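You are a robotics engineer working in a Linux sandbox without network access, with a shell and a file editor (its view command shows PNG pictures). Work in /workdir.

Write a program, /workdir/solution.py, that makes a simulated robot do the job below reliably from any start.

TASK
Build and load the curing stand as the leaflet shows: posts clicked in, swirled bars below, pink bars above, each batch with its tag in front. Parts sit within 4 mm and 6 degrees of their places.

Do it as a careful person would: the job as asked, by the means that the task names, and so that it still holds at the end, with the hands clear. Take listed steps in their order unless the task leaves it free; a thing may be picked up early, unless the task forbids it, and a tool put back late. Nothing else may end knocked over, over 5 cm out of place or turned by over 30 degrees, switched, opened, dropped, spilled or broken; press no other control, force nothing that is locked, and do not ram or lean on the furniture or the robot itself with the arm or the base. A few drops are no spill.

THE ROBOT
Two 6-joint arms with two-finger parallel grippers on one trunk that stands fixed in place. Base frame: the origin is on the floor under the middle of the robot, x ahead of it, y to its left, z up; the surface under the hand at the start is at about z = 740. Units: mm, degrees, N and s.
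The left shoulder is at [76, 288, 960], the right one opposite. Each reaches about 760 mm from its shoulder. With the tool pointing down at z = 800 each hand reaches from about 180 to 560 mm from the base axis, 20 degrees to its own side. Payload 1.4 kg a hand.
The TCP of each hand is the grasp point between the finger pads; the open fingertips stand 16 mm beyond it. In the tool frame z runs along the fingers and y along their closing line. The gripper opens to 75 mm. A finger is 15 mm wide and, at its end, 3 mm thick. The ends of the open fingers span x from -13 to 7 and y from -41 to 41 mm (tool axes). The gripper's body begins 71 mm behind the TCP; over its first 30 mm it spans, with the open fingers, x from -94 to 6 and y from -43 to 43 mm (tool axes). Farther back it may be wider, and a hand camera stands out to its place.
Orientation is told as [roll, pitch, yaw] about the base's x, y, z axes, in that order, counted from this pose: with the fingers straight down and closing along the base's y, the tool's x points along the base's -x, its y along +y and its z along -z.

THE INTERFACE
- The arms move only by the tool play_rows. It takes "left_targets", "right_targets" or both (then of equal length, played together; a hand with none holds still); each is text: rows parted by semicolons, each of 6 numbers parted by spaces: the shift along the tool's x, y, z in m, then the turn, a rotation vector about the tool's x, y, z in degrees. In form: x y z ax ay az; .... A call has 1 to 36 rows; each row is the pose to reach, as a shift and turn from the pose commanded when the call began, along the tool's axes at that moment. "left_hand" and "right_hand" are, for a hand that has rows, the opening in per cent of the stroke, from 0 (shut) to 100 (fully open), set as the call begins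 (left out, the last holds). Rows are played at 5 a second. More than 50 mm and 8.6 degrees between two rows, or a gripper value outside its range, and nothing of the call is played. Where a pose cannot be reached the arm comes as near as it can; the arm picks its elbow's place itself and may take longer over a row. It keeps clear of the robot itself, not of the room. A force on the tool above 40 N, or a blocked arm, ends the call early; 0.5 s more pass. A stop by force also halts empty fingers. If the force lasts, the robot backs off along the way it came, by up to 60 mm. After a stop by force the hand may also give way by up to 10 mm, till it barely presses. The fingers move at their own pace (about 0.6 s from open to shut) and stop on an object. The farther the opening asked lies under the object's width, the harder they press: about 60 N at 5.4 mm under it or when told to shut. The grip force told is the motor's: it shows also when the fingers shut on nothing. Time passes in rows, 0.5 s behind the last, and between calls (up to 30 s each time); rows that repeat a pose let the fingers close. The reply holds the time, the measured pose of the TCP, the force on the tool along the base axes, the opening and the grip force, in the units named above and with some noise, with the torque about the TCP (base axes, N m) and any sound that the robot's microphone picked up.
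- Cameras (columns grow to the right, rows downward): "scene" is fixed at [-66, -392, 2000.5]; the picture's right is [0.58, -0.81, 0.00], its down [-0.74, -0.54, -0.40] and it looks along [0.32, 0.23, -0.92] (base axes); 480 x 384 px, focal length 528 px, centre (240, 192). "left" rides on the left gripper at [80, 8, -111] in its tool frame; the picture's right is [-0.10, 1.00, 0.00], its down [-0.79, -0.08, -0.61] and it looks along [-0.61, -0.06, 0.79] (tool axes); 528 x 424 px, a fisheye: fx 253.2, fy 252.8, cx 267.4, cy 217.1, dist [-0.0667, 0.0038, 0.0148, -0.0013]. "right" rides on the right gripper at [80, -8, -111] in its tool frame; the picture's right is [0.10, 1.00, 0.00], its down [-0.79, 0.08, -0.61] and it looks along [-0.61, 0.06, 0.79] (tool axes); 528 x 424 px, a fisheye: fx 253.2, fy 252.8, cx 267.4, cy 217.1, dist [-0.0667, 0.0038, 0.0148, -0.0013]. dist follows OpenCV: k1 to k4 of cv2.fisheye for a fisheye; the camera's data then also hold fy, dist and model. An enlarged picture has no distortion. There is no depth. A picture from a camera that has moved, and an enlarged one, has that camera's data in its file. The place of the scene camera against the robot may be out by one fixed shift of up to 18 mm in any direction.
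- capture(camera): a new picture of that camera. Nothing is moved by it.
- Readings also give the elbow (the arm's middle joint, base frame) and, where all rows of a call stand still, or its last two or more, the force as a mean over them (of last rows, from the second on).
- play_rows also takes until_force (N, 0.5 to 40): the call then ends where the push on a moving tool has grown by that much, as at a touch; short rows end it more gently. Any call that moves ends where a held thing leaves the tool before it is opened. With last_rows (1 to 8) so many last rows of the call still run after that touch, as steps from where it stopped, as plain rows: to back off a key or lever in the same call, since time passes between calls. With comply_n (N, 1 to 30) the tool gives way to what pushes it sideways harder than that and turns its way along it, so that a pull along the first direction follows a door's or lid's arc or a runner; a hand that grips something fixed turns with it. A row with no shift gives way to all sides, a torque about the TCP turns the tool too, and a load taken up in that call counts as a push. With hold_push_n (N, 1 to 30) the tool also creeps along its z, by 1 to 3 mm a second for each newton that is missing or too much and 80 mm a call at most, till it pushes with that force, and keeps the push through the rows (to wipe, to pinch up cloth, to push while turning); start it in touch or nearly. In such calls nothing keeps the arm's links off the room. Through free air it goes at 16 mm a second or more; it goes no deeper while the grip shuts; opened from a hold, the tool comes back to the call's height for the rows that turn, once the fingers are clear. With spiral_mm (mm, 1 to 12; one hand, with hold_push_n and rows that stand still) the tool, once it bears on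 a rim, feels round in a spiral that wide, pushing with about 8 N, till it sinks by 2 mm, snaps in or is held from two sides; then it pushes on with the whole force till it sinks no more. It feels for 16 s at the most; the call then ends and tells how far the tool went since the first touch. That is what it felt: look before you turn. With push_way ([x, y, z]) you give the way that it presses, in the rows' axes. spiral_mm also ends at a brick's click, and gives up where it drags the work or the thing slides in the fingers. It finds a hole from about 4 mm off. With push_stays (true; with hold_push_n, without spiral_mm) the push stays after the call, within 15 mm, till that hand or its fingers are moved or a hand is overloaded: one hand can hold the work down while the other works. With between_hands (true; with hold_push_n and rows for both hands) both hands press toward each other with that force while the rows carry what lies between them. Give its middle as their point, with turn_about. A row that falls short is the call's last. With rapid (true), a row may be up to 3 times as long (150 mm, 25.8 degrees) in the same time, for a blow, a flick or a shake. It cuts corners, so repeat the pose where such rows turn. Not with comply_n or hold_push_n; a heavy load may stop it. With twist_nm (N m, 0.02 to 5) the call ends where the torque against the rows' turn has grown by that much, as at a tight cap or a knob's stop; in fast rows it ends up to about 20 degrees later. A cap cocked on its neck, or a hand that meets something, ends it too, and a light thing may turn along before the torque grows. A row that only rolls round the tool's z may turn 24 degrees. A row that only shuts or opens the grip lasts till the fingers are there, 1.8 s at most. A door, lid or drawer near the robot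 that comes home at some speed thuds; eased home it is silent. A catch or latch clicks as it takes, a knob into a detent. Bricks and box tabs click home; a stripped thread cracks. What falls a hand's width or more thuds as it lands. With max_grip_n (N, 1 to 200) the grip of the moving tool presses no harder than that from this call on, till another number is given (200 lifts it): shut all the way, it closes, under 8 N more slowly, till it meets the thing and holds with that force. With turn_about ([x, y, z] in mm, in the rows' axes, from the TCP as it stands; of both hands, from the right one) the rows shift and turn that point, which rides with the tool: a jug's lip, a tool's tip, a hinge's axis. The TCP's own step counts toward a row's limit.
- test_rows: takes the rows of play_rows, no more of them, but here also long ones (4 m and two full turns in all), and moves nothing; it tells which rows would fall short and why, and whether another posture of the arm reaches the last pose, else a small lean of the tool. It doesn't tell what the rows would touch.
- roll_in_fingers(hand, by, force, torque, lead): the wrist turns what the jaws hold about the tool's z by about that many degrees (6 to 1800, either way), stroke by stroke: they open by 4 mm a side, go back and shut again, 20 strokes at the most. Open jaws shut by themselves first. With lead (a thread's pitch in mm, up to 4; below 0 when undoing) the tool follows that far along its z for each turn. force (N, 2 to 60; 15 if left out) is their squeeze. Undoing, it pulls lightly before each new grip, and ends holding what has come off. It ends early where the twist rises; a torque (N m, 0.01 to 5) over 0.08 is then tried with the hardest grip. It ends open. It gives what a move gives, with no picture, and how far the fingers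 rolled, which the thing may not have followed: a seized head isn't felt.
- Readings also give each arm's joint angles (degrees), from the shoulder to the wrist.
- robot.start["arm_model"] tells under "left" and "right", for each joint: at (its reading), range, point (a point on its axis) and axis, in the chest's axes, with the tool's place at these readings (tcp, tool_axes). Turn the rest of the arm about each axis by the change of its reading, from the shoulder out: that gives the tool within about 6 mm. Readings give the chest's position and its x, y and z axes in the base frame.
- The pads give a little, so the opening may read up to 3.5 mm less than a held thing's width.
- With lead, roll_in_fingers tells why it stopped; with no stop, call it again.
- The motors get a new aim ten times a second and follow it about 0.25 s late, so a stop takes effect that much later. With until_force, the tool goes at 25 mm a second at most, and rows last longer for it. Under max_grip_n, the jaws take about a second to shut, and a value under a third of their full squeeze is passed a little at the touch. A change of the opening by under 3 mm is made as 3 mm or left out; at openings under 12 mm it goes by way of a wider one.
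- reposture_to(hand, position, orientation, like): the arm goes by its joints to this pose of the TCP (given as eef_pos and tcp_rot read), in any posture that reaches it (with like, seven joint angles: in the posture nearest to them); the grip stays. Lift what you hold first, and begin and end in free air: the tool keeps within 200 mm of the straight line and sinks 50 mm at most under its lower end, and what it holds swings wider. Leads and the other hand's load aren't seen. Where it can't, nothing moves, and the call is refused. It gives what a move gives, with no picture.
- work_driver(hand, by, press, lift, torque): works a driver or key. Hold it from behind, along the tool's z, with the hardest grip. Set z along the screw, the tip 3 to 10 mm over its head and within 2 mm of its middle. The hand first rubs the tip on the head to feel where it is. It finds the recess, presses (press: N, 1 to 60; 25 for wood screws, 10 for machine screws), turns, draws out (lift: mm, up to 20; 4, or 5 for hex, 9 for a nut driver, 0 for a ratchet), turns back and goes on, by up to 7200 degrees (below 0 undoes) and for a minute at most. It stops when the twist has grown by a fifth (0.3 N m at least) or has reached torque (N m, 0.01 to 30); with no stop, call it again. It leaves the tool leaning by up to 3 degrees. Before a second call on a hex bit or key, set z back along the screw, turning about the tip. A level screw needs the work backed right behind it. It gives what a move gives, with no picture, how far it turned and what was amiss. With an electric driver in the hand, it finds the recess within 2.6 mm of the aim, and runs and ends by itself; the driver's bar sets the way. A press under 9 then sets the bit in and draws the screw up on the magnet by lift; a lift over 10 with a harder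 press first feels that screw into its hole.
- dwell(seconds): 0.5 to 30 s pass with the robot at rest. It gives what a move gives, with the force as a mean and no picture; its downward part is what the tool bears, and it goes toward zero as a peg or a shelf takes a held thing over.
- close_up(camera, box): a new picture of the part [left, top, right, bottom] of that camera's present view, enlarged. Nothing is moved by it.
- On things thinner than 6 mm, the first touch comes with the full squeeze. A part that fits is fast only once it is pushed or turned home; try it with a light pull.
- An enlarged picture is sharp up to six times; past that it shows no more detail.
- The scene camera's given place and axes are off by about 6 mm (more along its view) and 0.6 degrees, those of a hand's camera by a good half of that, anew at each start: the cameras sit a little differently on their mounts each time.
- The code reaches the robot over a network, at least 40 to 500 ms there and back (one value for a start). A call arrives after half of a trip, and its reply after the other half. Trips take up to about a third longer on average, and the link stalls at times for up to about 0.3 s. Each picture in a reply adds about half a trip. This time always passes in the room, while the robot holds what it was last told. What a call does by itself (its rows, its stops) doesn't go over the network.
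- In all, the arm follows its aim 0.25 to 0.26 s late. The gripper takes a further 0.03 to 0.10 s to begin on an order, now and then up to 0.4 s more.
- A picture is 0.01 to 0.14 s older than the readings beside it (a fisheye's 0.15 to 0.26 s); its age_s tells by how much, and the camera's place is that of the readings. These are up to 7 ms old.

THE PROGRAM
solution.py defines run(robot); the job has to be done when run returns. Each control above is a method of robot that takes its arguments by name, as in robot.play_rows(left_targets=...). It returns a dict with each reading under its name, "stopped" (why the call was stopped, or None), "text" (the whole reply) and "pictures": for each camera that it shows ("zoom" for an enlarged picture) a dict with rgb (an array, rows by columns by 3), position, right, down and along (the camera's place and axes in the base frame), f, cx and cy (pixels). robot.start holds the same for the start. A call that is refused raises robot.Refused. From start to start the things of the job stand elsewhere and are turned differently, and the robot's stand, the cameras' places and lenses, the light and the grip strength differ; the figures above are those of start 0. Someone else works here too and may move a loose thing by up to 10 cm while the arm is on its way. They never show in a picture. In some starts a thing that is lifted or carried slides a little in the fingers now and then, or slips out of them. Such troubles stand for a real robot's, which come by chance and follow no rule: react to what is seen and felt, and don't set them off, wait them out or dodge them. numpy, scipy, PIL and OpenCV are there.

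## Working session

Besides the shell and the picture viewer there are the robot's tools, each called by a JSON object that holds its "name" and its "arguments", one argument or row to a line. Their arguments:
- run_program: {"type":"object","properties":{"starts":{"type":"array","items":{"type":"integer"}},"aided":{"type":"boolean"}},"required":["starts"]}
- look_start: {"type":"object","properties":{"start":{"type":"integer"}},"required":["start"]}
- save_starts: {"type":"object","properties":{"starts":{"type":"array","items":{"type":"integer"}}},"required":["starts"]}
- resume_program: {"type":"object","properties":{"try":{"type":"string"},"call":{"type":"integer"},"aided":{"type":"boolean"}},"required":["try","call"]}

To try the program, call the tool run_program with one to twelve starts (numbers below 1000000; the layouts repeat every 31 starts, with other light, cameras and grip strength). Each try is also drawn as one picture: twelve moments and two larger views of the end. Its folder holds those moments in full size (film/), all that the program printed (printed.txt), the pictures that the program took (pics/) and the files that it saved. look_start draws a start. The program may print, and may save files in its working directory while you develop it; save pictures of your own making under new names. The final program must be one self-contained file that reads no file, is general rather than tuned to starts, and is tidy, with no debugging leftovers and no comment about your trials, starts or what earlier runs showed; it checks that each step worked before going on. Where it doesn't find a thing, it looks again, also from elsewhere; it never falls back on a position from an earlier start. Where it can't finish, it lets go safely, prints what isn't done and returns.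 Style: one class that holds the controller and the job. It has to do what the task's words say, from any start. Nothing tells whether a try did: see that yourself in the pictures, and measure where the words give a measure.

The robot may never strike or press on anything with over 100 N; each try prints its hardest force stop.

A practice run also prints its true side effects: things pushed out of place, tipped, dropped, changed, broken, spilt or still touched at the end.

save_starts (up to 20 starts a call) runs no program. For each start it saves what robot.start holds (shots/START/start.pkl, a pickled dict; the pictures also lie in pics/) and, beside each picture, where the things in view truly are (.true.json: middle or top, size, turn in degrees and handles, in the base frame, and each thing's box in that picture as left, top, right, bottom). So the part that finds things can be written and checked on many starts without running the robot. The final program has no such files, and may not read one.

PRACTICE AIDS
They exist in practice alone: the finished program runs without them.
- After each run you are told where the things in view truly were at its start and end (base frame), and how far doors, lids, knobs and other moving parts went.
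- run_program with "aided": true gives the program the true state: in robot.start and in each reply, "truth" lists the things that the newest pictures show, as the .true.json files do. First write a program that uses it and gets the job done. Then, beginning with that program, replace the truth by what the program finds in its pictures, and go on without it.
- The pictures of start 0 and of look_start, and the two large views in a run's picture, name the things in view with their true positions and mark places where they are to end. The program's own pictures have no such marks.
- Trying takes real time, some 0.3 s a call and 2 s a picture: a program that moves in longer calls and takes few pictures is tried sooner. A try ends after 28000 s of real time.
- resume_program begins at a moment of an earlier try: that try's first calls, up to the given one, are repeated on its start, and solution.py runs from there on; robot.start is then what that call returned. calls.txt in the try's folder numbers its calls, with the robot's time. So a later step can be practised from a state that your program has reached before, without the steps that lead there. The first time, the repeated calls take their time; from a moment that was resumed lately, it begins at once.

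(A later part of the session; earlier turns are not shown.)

```bash
cd /workdir && cat parts/f_job.py
```

```text
    # ------------------------------------------------------------ planning a transfer

    def grasps(self, part, goal, awkward):
        """Ways to hold a part, the likeliest first; awkward ones (1 or 2) are off its middle, by the fingertips or steep.

        Each gives the hand, the part's turn at the pick and at the goal (it looks the same either way),
        the tool's pose in the part's frame, and how far the tool leans sideways at the pick."""
        def grasp(tilt, shift=(0, 0, 0), yaw=0):
            R = tool_turn(yaw, tilt)
            return pose(np.array([0, 0, part.style.height]) + shift - R @ PAD, R)

        def bearing(hand, T):
            return np.degrees(np.arctan2(*(T[:3, 3] - shoulder(hand))[1::-1])) - heading(T)

        hands = sorted(SIDE, key=lambda hand: -SIDE[hand] * (part.T[1, 3] + goal[1, 3]))
        if part.kind == 'post':
            swings = (0, 25, -25, 50, -50)
            return [(hand, bearing(hand, part.T) + a, bearing(hand, goal) + b, grasp(tilt), 0)
                    for tilt, hand, b, a in product((43, 50) if awkward else (15, 22, 29, 36), hands, swings, swings)]
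        if part.style is SHELF_STYLE:
            way = np.sign(part.T[0, 0])
            return [(hand, 0, 0, grasp(tilt, (0, 48 * way * SIDE[hand] if awkward else 0, 0), 90 - 90 * way), 0)
                    for tilt, hand in product((10, 5, 15, 0, 20, -5, -12, -20), hands)]
        if part.style is FACE_STYLE:
            end, tilts = np.sign(part.seat[1, 3]), (40, 45, 10, 0) if awkward == 2 else (25, 20, 30, 35)
            return [(hand, 0, 0, grasp(tilt, (0, 15 * end, 0), -90 * end), lean * end)
                    for lean, tilt, hand in product((15, 18) if awkward else (0, 3, 6, 9, 12), tilts, hands)]
        if 'tag' in part.kind:
            return [(hand, 0, 0, grasp(tilt), lean) for lean, tilt, hand in
                    product((3, -3, 9, -9) if awkward else (0, 6, -6), (20, 25, 15, 30, 32.5, 35, 40), hands)]
        if awkward == 2 and part.base is not self.table:
            return []
        if awkward < 2 and abs(goal[2, 0]) > 0.5:       # a fallen bar is held near the end that is to come up
            end = goal[2, 0] * (BOXES[part.kind][0, 1, 0] - 20)
            return [(hand, flip, 0, grasp(tilt, (end, 0, 0)), lean) for lean, tilt, hand, flip in
                    product((7, -7, 12, -12) if awkward else (0,), (45, 50, 40) if end < 0 else (-30, -35, -25), hands, (0, 180))]
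        higher = 9 if awkward and part.style is not FLAT_STYLE else 0
        shifts, tilts = [(x, 0, higher) for x in (0, -20, 20, -31, 31)[:1 + 2 * awkward]], (10, 20, 0, 28, -10, 35)
        if awkward == 2:
            hands.sort(key=lambda hand: -SIDE[hand] * part.T[1, 3])
            return [(hand, flip, 0, grasp(tilt, shift), lean) for hand, lean, shift, tilt, flip in
                    product(hands, (17, -17, 21, -21), shifts, tilts, (0, 180))]
        return [(hand, flip, 0, grasp(tilt, shift), lean) for lean, shift, tilt, hand, flip in
                product((0, 7, -7, 14, -14), shifts, tilts, hands, (0, 180))]

    def in_reach(self, plan, spare):
        """Whether the arm reaches both ends of a plan with that much to spare."""
        pick, place, entry = self.ends(plan)
        return all(self.reaches(plan.hand, tool, margin + spare) for tool, margin in (
            (pick, 2), (place, 4), (entry, 3), (raised(pick, plan.part.style.clear), -1), (raised(entry, 15), 1)))

    def ends(self, plan):
        """The tool's poses at the pick, at the seat and at the seat's mouth; a brushing grasp only draws its bar out."""
        if plan.brushing:
            return (plan.part.T @ plan.taking,) * 3
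        return (plan.part.T @ plan.taking, plan.base.T @ plan.seat @ plan.grasp,
                plan.base.T @ self.mouth(plan.part.kind, plan.seat) @ plan.grasp)

    @staticmethod
    def leeway(plan, opening):
        """How far fingers so wide open stay from the part as they pass it, and from its neighbours."""
        points, itself = hand_points(opening), solids([(plan.part.T, BOXES[plan.part.kind])])
        tools = [raised(plan.part.T @ plan.taking, z) for z in (0, 10, 20)]
        return (min(gap(apply(T, points[points[:, 2] > 12] if plan.brushing else points), itself) for T in tools),
                gap(apply(tools[0], points[points[:, 2] > -55]), plan.others))

    def fits(self, plan, spare):
        """Whether the hand has room at both ends of a plan, with that much to spare."""
        style = plan.part.style
        openings, berth = (plan.opening, style.width + 8, style.width), max(spare - style.room, 0)
        rooms = (self.clearance(plan.hand, raised(T, z), hand_points(opening), plan.others, berth)
                 for T, opening in zip(self.ends(plan), openings) for z in (0, 15, 30))
        return (self.leeway(plan, plan.opening)[0] >= min(2.2 + spare / 3, 3.8, style.room)
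                and all(room >= min(spare, style.room) for room in rooms))

    def in_sight(self, plan):
        """Whether the camera will see a tag that it has to stand up."""
        eye, T = (self.ends(plan)[1] @ self.mount[plan.hand])[:3, 3], plan.base.T @ plan.seat
        return all(gap(np.linspace(apply(T, (0, y, -10)), eye, 30), plan.others) > plan.spare + 2 for y in (-20, 20))

    def feasible(self, plan):
        """Whether a plan can be carried out; it is given the opening that leaves the fingers most leeway."""
        part, ends = plan.part, self.ends(plan)[:2]
        if (any(joint_margin(joints(plan.hand, T)) < -12 for T in ends)
                or any(np.allclose(plan.taking, T) for T in part.failed) or not self.in_reach(plan, plan.reach)
                or part.style is FACE_STYLE and not self.in_sight(plan)):
            return False
        for plan.opening in sorted(np.minimum(part.style.width + OPENINGS, 75), key=lambda wide: -min(self.leeway(plan, wide))):
            if self.fits(plan, plan.spare):
                start, goal = (raised(T, part.style.depth + 10) for T in ends)
                carried = self.loaded_hand(part, inv(plan.grasp))
                return plan.brushing or self.route(plan.hand, start, goal, carried, plan.others) is not None
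        return False

    def plan(self, parts, base, *seats, demands=DEMANDS):
        """A way to bring one of the parts to one of the seats on the base, with room to spare if there is any; else None."""
        for (reach, spare, awkward), part, seat in product(demands, parts, seats):
            others, brushing = self.obstacles(part), awkward == 2 and 'bar' in part.kind
            for hand, turn, end_turn, grasp, lean in self.grasps(part, base.T @ seat, awkward):
                pivot = apply(grasp, PAD) - (0, 0, 14 * brushing)
                leaning = nudged(pose(pivot), np.r_[0, 0, 0, lean * np.cross(grasp[:3, 1], [0, 0, 1])]) @ pose(-pivot)
                plan = Bag(hand=hand, part=part, base=base, seat=seat @ pose(R=rz(end_turn)), turn=pose(R=rz(turn)), grasp=grasp,
                           taking=pose(R=rz(turn)) @ leaning @ grasp, reach=reach, spare=spare, others=others, brushing=brushing)
                if self.feasible(plan):
                    self.note('plan', part.kind, part.number, hand, 'turn', turn, end_turn, 'tilt', np.degrees(np.arcsin(grasp[:3, 2] @ np.cross(grasp[:3, 1], [0, 0, 1]))), 'lean', lean, 'at', pivot, 'open', plan.opening, 'spare', spare, self.leeway(plan, plan.opening), 'J3', self.posture(hand, raised(self.ends(plan)[0], part.style.clear))[2])
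                    return plan
        return None

    # ------------------------------------------------------------ taking and setting parts

    def follow(self, view, part):
        """Refits a part that stands where it was last seen; False if it is not there."""
        if part.number < len(self.marks):
            return view.support.get(part.kind, 0) > 0.7
        fits, view.tool = [], self.true_pose(view.hand)
        for wide in (1, 3):
            T, support = self.fit([view], part, part.T, part.style.spread * wide)
            self.note('follow', part.kind, part.number, offset(part.T, T), support)
            fits.append((support - 0.02 * (wide - 1), T))
            if support > 0.8:
                break
        support, T = max(fits, key=lambda fit: fit[0])
        if support <= PROOF[plain(part.kind)]:
            return False
        if part.base is self.rack:      # its seat there is known, so the fit serves this view alone
            part.T = T
        else:
            self.set_at(part, part.base, T)
        return True

    def approach(self, plan):
        """Looks at the part from just above it; False if the plan no longer suits what is seen."""
        hand, part, style = plan.hand, plan.part, plan.part.style
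        self.travel(hand, raised(part.T @ plan.taking, style.clear), plan.opening)
        view = self.look(hand)
        if not self.follow(view, part):
            part.failed.append(plan.taking)
            raise Trouble('the %s is not where it was' % part.kind, part)
        for other in self.parts:
            if (other is not part and other.T is not None and other.base is self.table
                    and np.linalg.norm(offset(other.T, part.T)[:3]) < 90):
                self.follow(view, other)
        plan.others = self.obstacles(part)
        astray = np.linalg.norm(offset(view.tool, raised(part.T @ plan.taking, style.clear))[:3])
        return astray < 12 and self.in_reach(plan, 0.6 * min(plan.reach, 5)) and self.fits(plan, 0.6 * min(plan.spare, 5))

    def check_grip(self, view, part, hanging):
        """Refits the held part: as a rule it has hardly moved; else it has turned or, if it hangs free, slid down."""
        play, start, best = part.style.play, view.tool @ part.grip, 0.5
        wide = np.maximum(3 * play, (4, 0, 0, 0, 6, 0))
        for slide, spread, enough in ((0, play, 1), (6, play, 0.88), (12, play, 0.88), (0, wide, 0.6), (10, wide, 0.6)):
            if best < enough and (hanging or not slide):
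                T, support = self.fit([view], part, raised(start, -slide), spread, apply(view.tool, PAD))
                if support > best + 0.07:
                    self.note('grip', part.kind, offset(start, T), support)
                    part.grip, best = inv(view.tool) @ T, support

    def sight(self, view, part, base, hanging=False):
        """Measures the held part and its base in one view; gives the base's pose as the tool's readings would have it."""
        view.tool = self.true_pose(part.hand)
        self.check_grip(view, part, hanging)
        under = self.fit([view], base, base.T, (1.5, 1.5, 2, 0.3, 0.3, 0.3))[0]
        if part.style.narrow:
            close, start, pad = self.enlarged(view, self.foot(part)), view.tool @ part.grip, apply(view.tool, PAD)
            T, support = self.fit([close], part, start, part.style.fine, pad)
            for shift in part.style.mixups if support < 0.8 else ():
                loose = np.maximum(part.style.fine, (1.5, 0, 1.5, 0, 1.5, 0) if part.kind == 'post' else (0, 0, 0, 0, 3, 0))
                other, share = self.fit([close], part, start @ pose(shift), loose, pad)
                T, support = (other, share) if share > support + 0.12 else (T, support)
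            under = self.fit([close], base, under, (0.3, 0.3, 0.03, 0.01, 0.01, 0.02))[0]
            self.note('close', offset(view.tool @ part.grip, T), offset(base.T, under)[:3], support)
            self.zoomed(close, part, T, base, under)
            part.grip = inv(view.tool) @ T
        return under

    def gauge(self, tag):
        """Measures where a tag sits across the fingers, which its pick leaves in more doubt than the slot allows."""
        view = self.capture(tag.hand)
        self.check_grip(view, tag, True)
        close, start, pad = self.enlarged(view, self.foot(tag)), view.tool @ tag.grip, apply(view.tool, PAD)
        fits = [self.fit([close], tag, start @ pose(shift), (2, 0.3, 2, 1.5, 1.5, 1.5), pad)
                for shift in [(0, 0, 0)] + tag.style.mixups]
        T, support = max(fits, key=lambda fit: fit[1])
        self.note('gauge', offset(start, T), support)
        if support > 0.8:
            tag.grip = inv(view.tool) @ T

    def zoomed(self, *a):
        pass

    def foot(self, part):
        return apply(self.true_pose(part.hand) @ part.grip, (0, 0, -part.style.foot))

    def poise(self, plan, shift):
        """Brings the fingers over the part; where they have little leeway, a look shows whether they have come there."""
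        hand, part = plan.hand, plan.part
        for _ in range(3):
            before = self.reading(hand)
            self.trim(hand, shift @ part.T @ plan.taking, 1.5 * GRASP_SLACK)
            if min(self.leeway(plan, plan.opening)) > 7.5 or np.linalg.norm(offset(before, self.reading(hand))[:2]) < 0.5:
                break
            if not self.follow(self.look(hand), part):
                raise Trouble('the %s is not where it was' % part.kind, part)
            self.note('poise', offset(shift @ part.T @ plan.taking, self.true_pose(hand)))
        if np.linalg.norm(offset(shift @ part.T @ plan.taking, self.true_pose(hand))[:2]) > 5:
            part.failed.append(plan.taking)
            raise Trouble('the hand does not come to rest over the %s' % part.kind, part)

    def take(self, plan):
        hand, part, style, aside = plan.hand, plan.part, plan.part.style, np.zeros(3)

        def pick(height=0.0):
            return raised(part.T @ plan.taking, height)

        for _ in range(3):
            self.poise(plan, pose(aside + (0, 0, style.clear)))
            self.glide(hand, [raised(self.true_pose(hand), pick()[2, 3] - self.true_pose(hand)[2, 3])], 15)
            miss, across = offset(pick(), self.true_pose(hand)), unit(pick()[:3, 1] * [1, 1, 0])
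            if miss[2] < 9:
                break
            self.note('BLOCKED', miss)
            aside = across * np.clip((aside - 0.6 * miss[:3]) @ across, -3, 3)
            self.glide(hand, [pose(aside) @ pick(style.clear)], 15)
        else:
            part.failed.append(plan.taking)
            raise Trouble('the fingers do not pass the %s' % part.kind, part)
        self.trim(hand, pick(), GRASP_SLACK, pulses=5)
        self.note('at grasp', offset(pick(), self.true_pose(hand)))
        step = offset(inv(plan.taking) @ plan.turn, inv(self.true_pose(hand)) @ part.T @ plan.turn) * [1, 0, 1, 0, 1, 0]
        self.set_fingers(hand, 0, style.force)
        self.note('closed', self.opening(hand), self.reply[hand + '_grip_force'])
        excess = self.opening(hand) - style.width
        if plan.brushing or not -0.5 * style.width < excess < (1 if 'bar' in part.kind else 2):
            if 'bar' in part.kind and part.base is self.table and -4 < excess < 8:
                self.draw_out(plan)
            part.failed.append(plan.taking)
            self.set_fingers(hand, plan.opening)
            self.glide(hand, [pick(style.clear)], 15)
            raise Trouble('the fingers have no good hold of the %s' % part.kind, part)
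< truncated lines 240-356 >
..., more])
            force, clicked = more, 'snap' in self.reply['text']
            self.note('press', force, self.miss(post, place), self.reply[hand + '_wrist_force'], clicked)
            if clicked or not pressed:
                break
        if pressed:
            self.press(hand, self.angles(hand), np.linspace(force, 0, 6)[1:])
        return clicked

    def put(self, part, base, seat):
        """Lands the held part lightly on its seat, time and again and ever farther from the middle, until it goes in."""
        hand, style, mouth = part.hand, part.style, self.mouth(part.kind, seat)
        self.travel(hand, raised(self.hover(part, base.T @ mouth), 6))
        if 'tag' in part.kind:
            self.gauge(part)
        outward = unit((seat[:3, 3] - apply(inv(base.T), shoulder(hand)))[:2])
        for x, y, yaw in SEARCH * style.stride + np.r_[style.ahead * outward, 0]:
            self.line_up(part, base, nudged(mouth, np.array([x, y, 0, 0, 0, yaw])), style.slack)
            if part.kind == 'post':
                if self.feel_in(part, base.T @ seat) and self.click_home(part, base.T @ seat):
                    return
            elif self.land(part, base, mouth) and self.lower(part, base, seat):
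                return
            height = self.miss(part, base.T @ mouth)[2]
            if height < -4 or part.kind == 'post':
                self.glide(hand, [raised(self.true_pose(hand), HOVER + 4 - height)], 10)
            else:
                self.swing(hand, max(HOVER + 2 - height, 5))
        raise Trouble('the %s does not go in' % part.kind)

    def stand(self, tag, seat):
        """Sets a tag down between the barely open fingers, and rights it with them till it is seen to stand by itself."""
        hand = tag.hand
        self.travel(hand, raised(self.table.T @ seat, 16) @ inv(tag.grip))
        for height in (8, 1.5):
            self.look(hand)
            self.trim(hand, raised(self.table.T @ seat, height) @ inv(tag.grip), np.array([4, 4, 1.5, 0.7, 0.7, 3]), pulses=6)
        self.note('stand', self.miss(tag, self.table.T @ seat), self.reply[hand + '_wrist_force'])
        for _ in range(6):
            self.set_fingers(hand, CAGE)
            self.play(hand, [self.aim[hand]] * 3)
            view = self.capture(hand)
            close = self.enlarged(view, self.foot(tag))
            T, support = self.fit([close], tag, view.tool @ tag.grip, (1, 1, 1.5, 0.5, 2, 0.5), self.foot(tag))
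            self.note('cage', self.opening(hand), offset(view.tool @ tag.grip, T), np.degrees(T[2, 0]), support)
            if support > 0.7 and abs(T[2, 0]) < np.radians(1.3):
                return
            self.set_fingers(hand, 0)
        raise Trouble('the %s does not stand' % tag.kind)

    def set_down(self, part, seat):
        """Sets a bar or a shelf down on a level place."""
        hand = part.hand
        self.travel(hand, raised(self.table.T @ seat, 20) @ inv(part.grip))
        self.check_grip(self.look(hand), part, True)
        self.trim(hand, raised(self.table.T @ seat, 10) @ inv(part.grip), np.array([5, 5, 3, 1.5, 1.5, 3]), pulses=6)
        self.glide(hand, [raised(self.table.T @ seat, -4) @ inv(part.grip)], 6)
        self.note('set down', self.miss(part, self.table.T @ seat), self.reply[hand + '_wrist_force'])

    def lower(self, part, base, seat):
        """Lowers a part that has entered its seat and says whether it has reached the bottom."""
        hand = part.hand
        for beyond in (2, 7):
            self.glide(hand, [raised(base.T @ seat, -beyond) @ inv(part.grip)], 6)
            self.note('down', self.miss(part, base.T @ seat), self.reply[hand + '_wrist_force'])
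            if self.miss(part, base.T @ seat)[2] < 1.5:
                break
        miss = self.miss(part, self.sight(self.capture(hand), part, base) @ seat)
        self.note('seen', miss)
        return self.sits(part.kind, miss)

    @staticmethod
    def sits(kind, miss):
        """Whether a part that misses its seat by so much is down in it at every corner."""
        rise = miss[2] + np.radians(np.abs(miss[3:5])) @ BOXES[kind][:, 1, 1::-1].max(0)
        limit = 3.5 if kind == 'green shelf' else 5.5       # smaller parts sink the rest of the way by themselves
        return -limit < miss[2] and rise < limit and np.linalg.norm(miss[:2]) < 4 and np.abs(miss[3:]).max() < 5

    def let_go(self, part, base, seat):
        """Opens the fingers, draws back and sees whether the part sits in its place."""
        hand, style = part.hand, part.style
        if base is self.table:
            T, across = inv(base.T) @ self.true_pose(hand) @ part.grip, 90
            if abs(seat[2, 0]) > 0.5:
                posture, across = ('tall ', 0) if style is FLAT_STYLE else ('', 90)
                self.rename(part, posture + plain(part.kind))
            seat = pose((*T[:2, 3], seat[2, 3]), rz(heading(T @ pose(R=rz(90))) - across))
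        part.hand = part.stripes = None
        self.set_in(part, base, seat)
        self.set_fingers(hand, style.width + (22 if base is self.table else 9))
        if style is SHELF_STYLE:
            self.doubt(part, 5 * LYING, afresh=True)
        self.doubt(self.bottom, LYING)
        self.glide(hand, [raised(self.true_pose(hand), style.clear)], 12)
        view = self.look(hand)
        if part.kind != 'post':
            self.check_seat(view, part)
        part.done = base is not self.table

    def check_seat(self, view, part):
        """Raises Trouble unless the part is seen in its seat; another pose has to fit clearly better to be believed."""
        fits = [self.fit([view], part, part.T, spread) for spread in ((1, 1, 0.5, 0.5, 1, 1), (2, 2, 4, 4, 4, 3))]
        T, support = max(fits, key=lambda fit: fit[1] + 0.2 * self.sits(part.kind, offset(part.T, fit[0])))
        self.note('result', part.kind, offset(part.T, T), support)
        if support < PROOF[plain(part.kind)] - 0.1:
            raise Trouble('the %s is not seen in its place' % part.kind, part)
        if not self.sits(part.kind, offset(part.T, T)):
            self.set_at(part, part.base, T)
            raise Trouble('the %s sits badly' % part.kind)

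    def transfer(self, planner):
        """Carries out what the planner proposes, asking it anew where a close look shows things otherwise."""
        if not self.held(self.task.hand):
            for _ in range(5):
                plan = planner()
                if plan is None:
                    raise Trouble('no arm reaches')
                self.task = plan
                self.checkpoint(plan.part.kind.replace(' ', '_'))
                if self.approach(plan):
                    break
            self.take(plan)
        part, base, seat = self.task.part, self.task.base, self.task.seat
        if base is not self.table:
            self.put(part, base, seat)
        elif 'tag' in part.kind:
            self.stand(part, seat)
        else:
            self.set_down(part, seat)
        self.let_go(part, base, seat)

    # ------------------------------------------------------------ the leaflet's steps

    def next_bar(self, shelf, kind):
        """Fills the pockets from the far end; a pocket beyond the first arm's reach is served by way of a nearer one.

        A fallen bar is cleared off a shelf at once; on the table it waits till there is most room."""
        seats, bars = [pose((0, y, POCKET_FLOOR + BAR[2])) for y in POCKETS], self.of_kind(kind)
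        fallen = sorted(self.of_kind('tall ' + kind) + self.of_kind('flat ' + kind), key=lambda bar: bar.base is self.table)
        if fallen and fallen[0].base is not self.table:
            return self.righting(fallen[0])
        loose = sorted((bar for bar in bars if not bar.done), key=lambda bar: (bar.base is not shelf, bar.T[0, 3]))
        filled = {np.abs(POCKETS - bar.seat[1, 3]).argmin(): bar for bar in bars if bar.done}
        side = 1 if kind == BATCH['left'] else -1
        empty = sorted((k for k in range(6) if k not in filled), key=lambda k: side * k)
        passing = [bar for k, bar in filled.items() if side * k > side * empty[0]]
        plan = self.plan(passing + loose, shelf, seats[empty[0]])
        for k in empty[1:]:
            plan = plan or self.plan(loose, shelf, seats[k])
        for bar in fallen:
            plan = plan or self.righting(bar)
        return plan

    def righting(self, bar):
        """A plan to turn a fallen bar over its end onto a free spot, or else to take it there as it lies.

        A flat bar comes to stand tall, a tall one as it should."""
        spots, others = lattice((250, -330, TABLE), (450, 330, TABLE), 50) + (0, self.bottom.T[1, 3], 0), self.neighbours(bar)
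        spots = sorted(spots, key=lambda p: 0.03 * np.linalg.norm(p - bar.T[:3, 3]) - gap(p[None], others, 120.0))
        chosen = [spots[0]]
        for p in spots[:20]:
            if len(chosen) < 3 and np.linalg.norm(chosen - p, axis=1).min() > 90:
                chosen.append(p)
        back, (long, _, high) = inv(self.table.T), BOXES[bar.kind][0, 1]
        turned = [back @ pose(p + (0, 0, long), rz(yaw) @ ry(pitch))
                  for p, pitch, yaw in product(chosen, (90, -90), range(-120, 121, 30))]
        return (self.plan([bar], self.table, *turned, demands=DEMANDS[:8])
                or self.plan([bar], self.table, *(back @ pose(p + (0, 0, high)) for p in chosen)))

    def face_front(self, shelf, other):
        """Turns a shelf round whose holder is at the back; as no wrist turns that far, it is taken anew on the other shelf."""
        home, points = inv(self.table.T) @ shelf.T @ pose((-17, 0, 0), rz(180)), skin((-74, -170, 8), (57, 170, 17), 12)

        def planner():
            places = [pose(other.T[:3, 3] + (x, 0, SHELF_TOP), rz(sign * turn))
                      for turn, x, sign in product(range(15, 36, 5), (0, 20, -20, 32, -32, 42, -42), (1, -1))]
            free = [T for T in places if gap(apply(T, points), self.obstacles(shelf)) > 6 and gap(apply(T, points), ROBOT) > 9]
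            return self.plan([shelf], self.table, home) or self.plan([shelf], self.table, *(inv(self.table.T) @ T for T in free))

        self.fill(shelf.kind, planner, lambda part: part.T[0, 0] > 0 and part.T[2, 3] < TABLE + 8 and part.hand is None)

    def next_post(self):
        posts = self.of_kind('post')
        x, y = HOLES[sum(post.done for post in posts)]
        loose = sorted((post for post in posts if not post.done), key=lambda post: (post.base is self.rack, -y * post.T[1, 3]))
        return self.plan(loose, self.bottom, pose((x, y, SHELF_TOP)))

    def aside(self, tag):
        """A plan to stand a tag on the table: where the swirled bars were, or else beyond the pink ones."""
        def spots(xs, ys, yaws):
            return [pose((x, self.bottom.T[1, 3] + y, TABLE + TAG[2]), rz(yaw)) for y, x, yaw in product(ys, xs, yaws)]

        def roominess(T):
            return gap(apply(T, lattice((-25, -35, 0), (25, 35, 30), 10)), self.obstacles(tag), 40.0)

        rows = [spots((x,), range(-380, -345, 5), (-90,)) for x in (*range(355, 500, 20), 335, 315, 295)]
        beyond = sorted((max(row, key=roominess) for row in rows), key=roominess, reverse=True)
        return self.plan([tag], self.table, *(inv(self.table.T) @ T for T in spots((345, 325), (245,), (0,)) + beyond[:7]))

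    def fill(self, kind, planner, finished=lambda part: part.done):
        """Transfers parts till all of a kind are finished; after a mishap it looks and begins the transfer anew."""
        troubles = 0
        for _ in range(30):
            if all(finished(part) for part in self.parts if plain(part.kind) == kind):
                return
            try:
                self.transfer(planner)
            except Trouble as trouble:
                self.note('TROUBLE', trouble)
                self.checkpoint('trouble')
                troubles += 1
                if troubles > 8:
                    raise
                self.recover(trouble.missing)
        raise Trouble('the work on the %ss makes no headway' % kind)

    def recover(self, missing):
        """Draws the working hand up, and looks for what has gone missing."""
        hand, tool = self.task.hand, self.true_pose(self.task.hand)
        for rise in 45, 30, 15:
            if tool[2, 3] + rise < 960 and self.reaches(hand, raised(tool, rise), 0):
                self.glide(hand, [raised(tool, rise)], 12)
                break
        if missing is None:
            self.look(hand)
        elif missing.number < len(self.marks):
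            self.refind_mark(missing, hand)
        else:
            self.refind_part(missing, hand)

    def give_up(self):
        """Sets what is held down where it came from, and takes the hands away."""
        hand, part = self.task.hand, self.held(self.task.hand)
        if part:
            with suppress(Trouble):
                self.travel(hand, raised(self.task.source, part.style.depth + 10))
                self.glide(hand, [self.task.source], 8)
            part.hand = None
            self.set_fingers(hand, part.style.width + 12)
            self.glide(hand, [raised(self.true_pose(hand), part.style.clear)], 12)
        self.rest()

    def rest(self):
        for hand in SIDE:
            self.travel(hand, REST[hand])

    def checkpoint(self, name):
        pass

    def build(self):
        bottom, green, slot = self.bottom, self.green, pose((SLOT_X, 0, SLOT_FLOOR + TAG[2]))
        swirl_tag, rose_tag = self.of_kind('swirl tag'), self.of_kind('rose tag')
        self.face_front(bottom, green)
        self.face_front(green, bottom)
        self.fill('swirled bar', lambda: self.next_bar(bottom, 'swirled bar'))
        self.fill('swirl tag', lambda: self.plan(swirl_tag, bottom, slot))
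        # The built stand bars the way to the rack, so the rose tag waits on the table for its turn.
        rose_tag[0].style = FACE_STYLE
        self.fill('rose tag', lambda: self.aside(rose_tag[0]), lambda tag: tag.base is self.table)
        rose_tag[0].style = PARKED_STYLE
        self.fill('post', self.next_post)
        self.fill('green shelf', lambda: self.plan([green], bottom, pose((0, 0, SHELF_TOP + POST_BODY))))
        self.fill('pink bar', lambda: self.next_bar(green, 'pink bar'))
        self.fill('rose tag', lambda: self.plan(rose_tag, green, slot))
        self.rest()

    def work(self):
        try:
            self.survey()
            self.build()
        except (Trouble, self.robot.Refused) as trouble:
            self.note('GIVEUP', trouble)
            undone = Counter(PARTS) - Counter(part.kind for part in self.parts if part.done)
            listed = ', '.join('%s (%d)' % item for item in undone.items()) or 'nothing'
            print('Stopped because %s. Not in place: %s.' % (trouble, listed))
            with suppress(Trouble, self.robot.Refused):
                self.give_up()
        else:
            print('The stand is built and loaded.')


def run(robot):
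    Job(robot).work()
```

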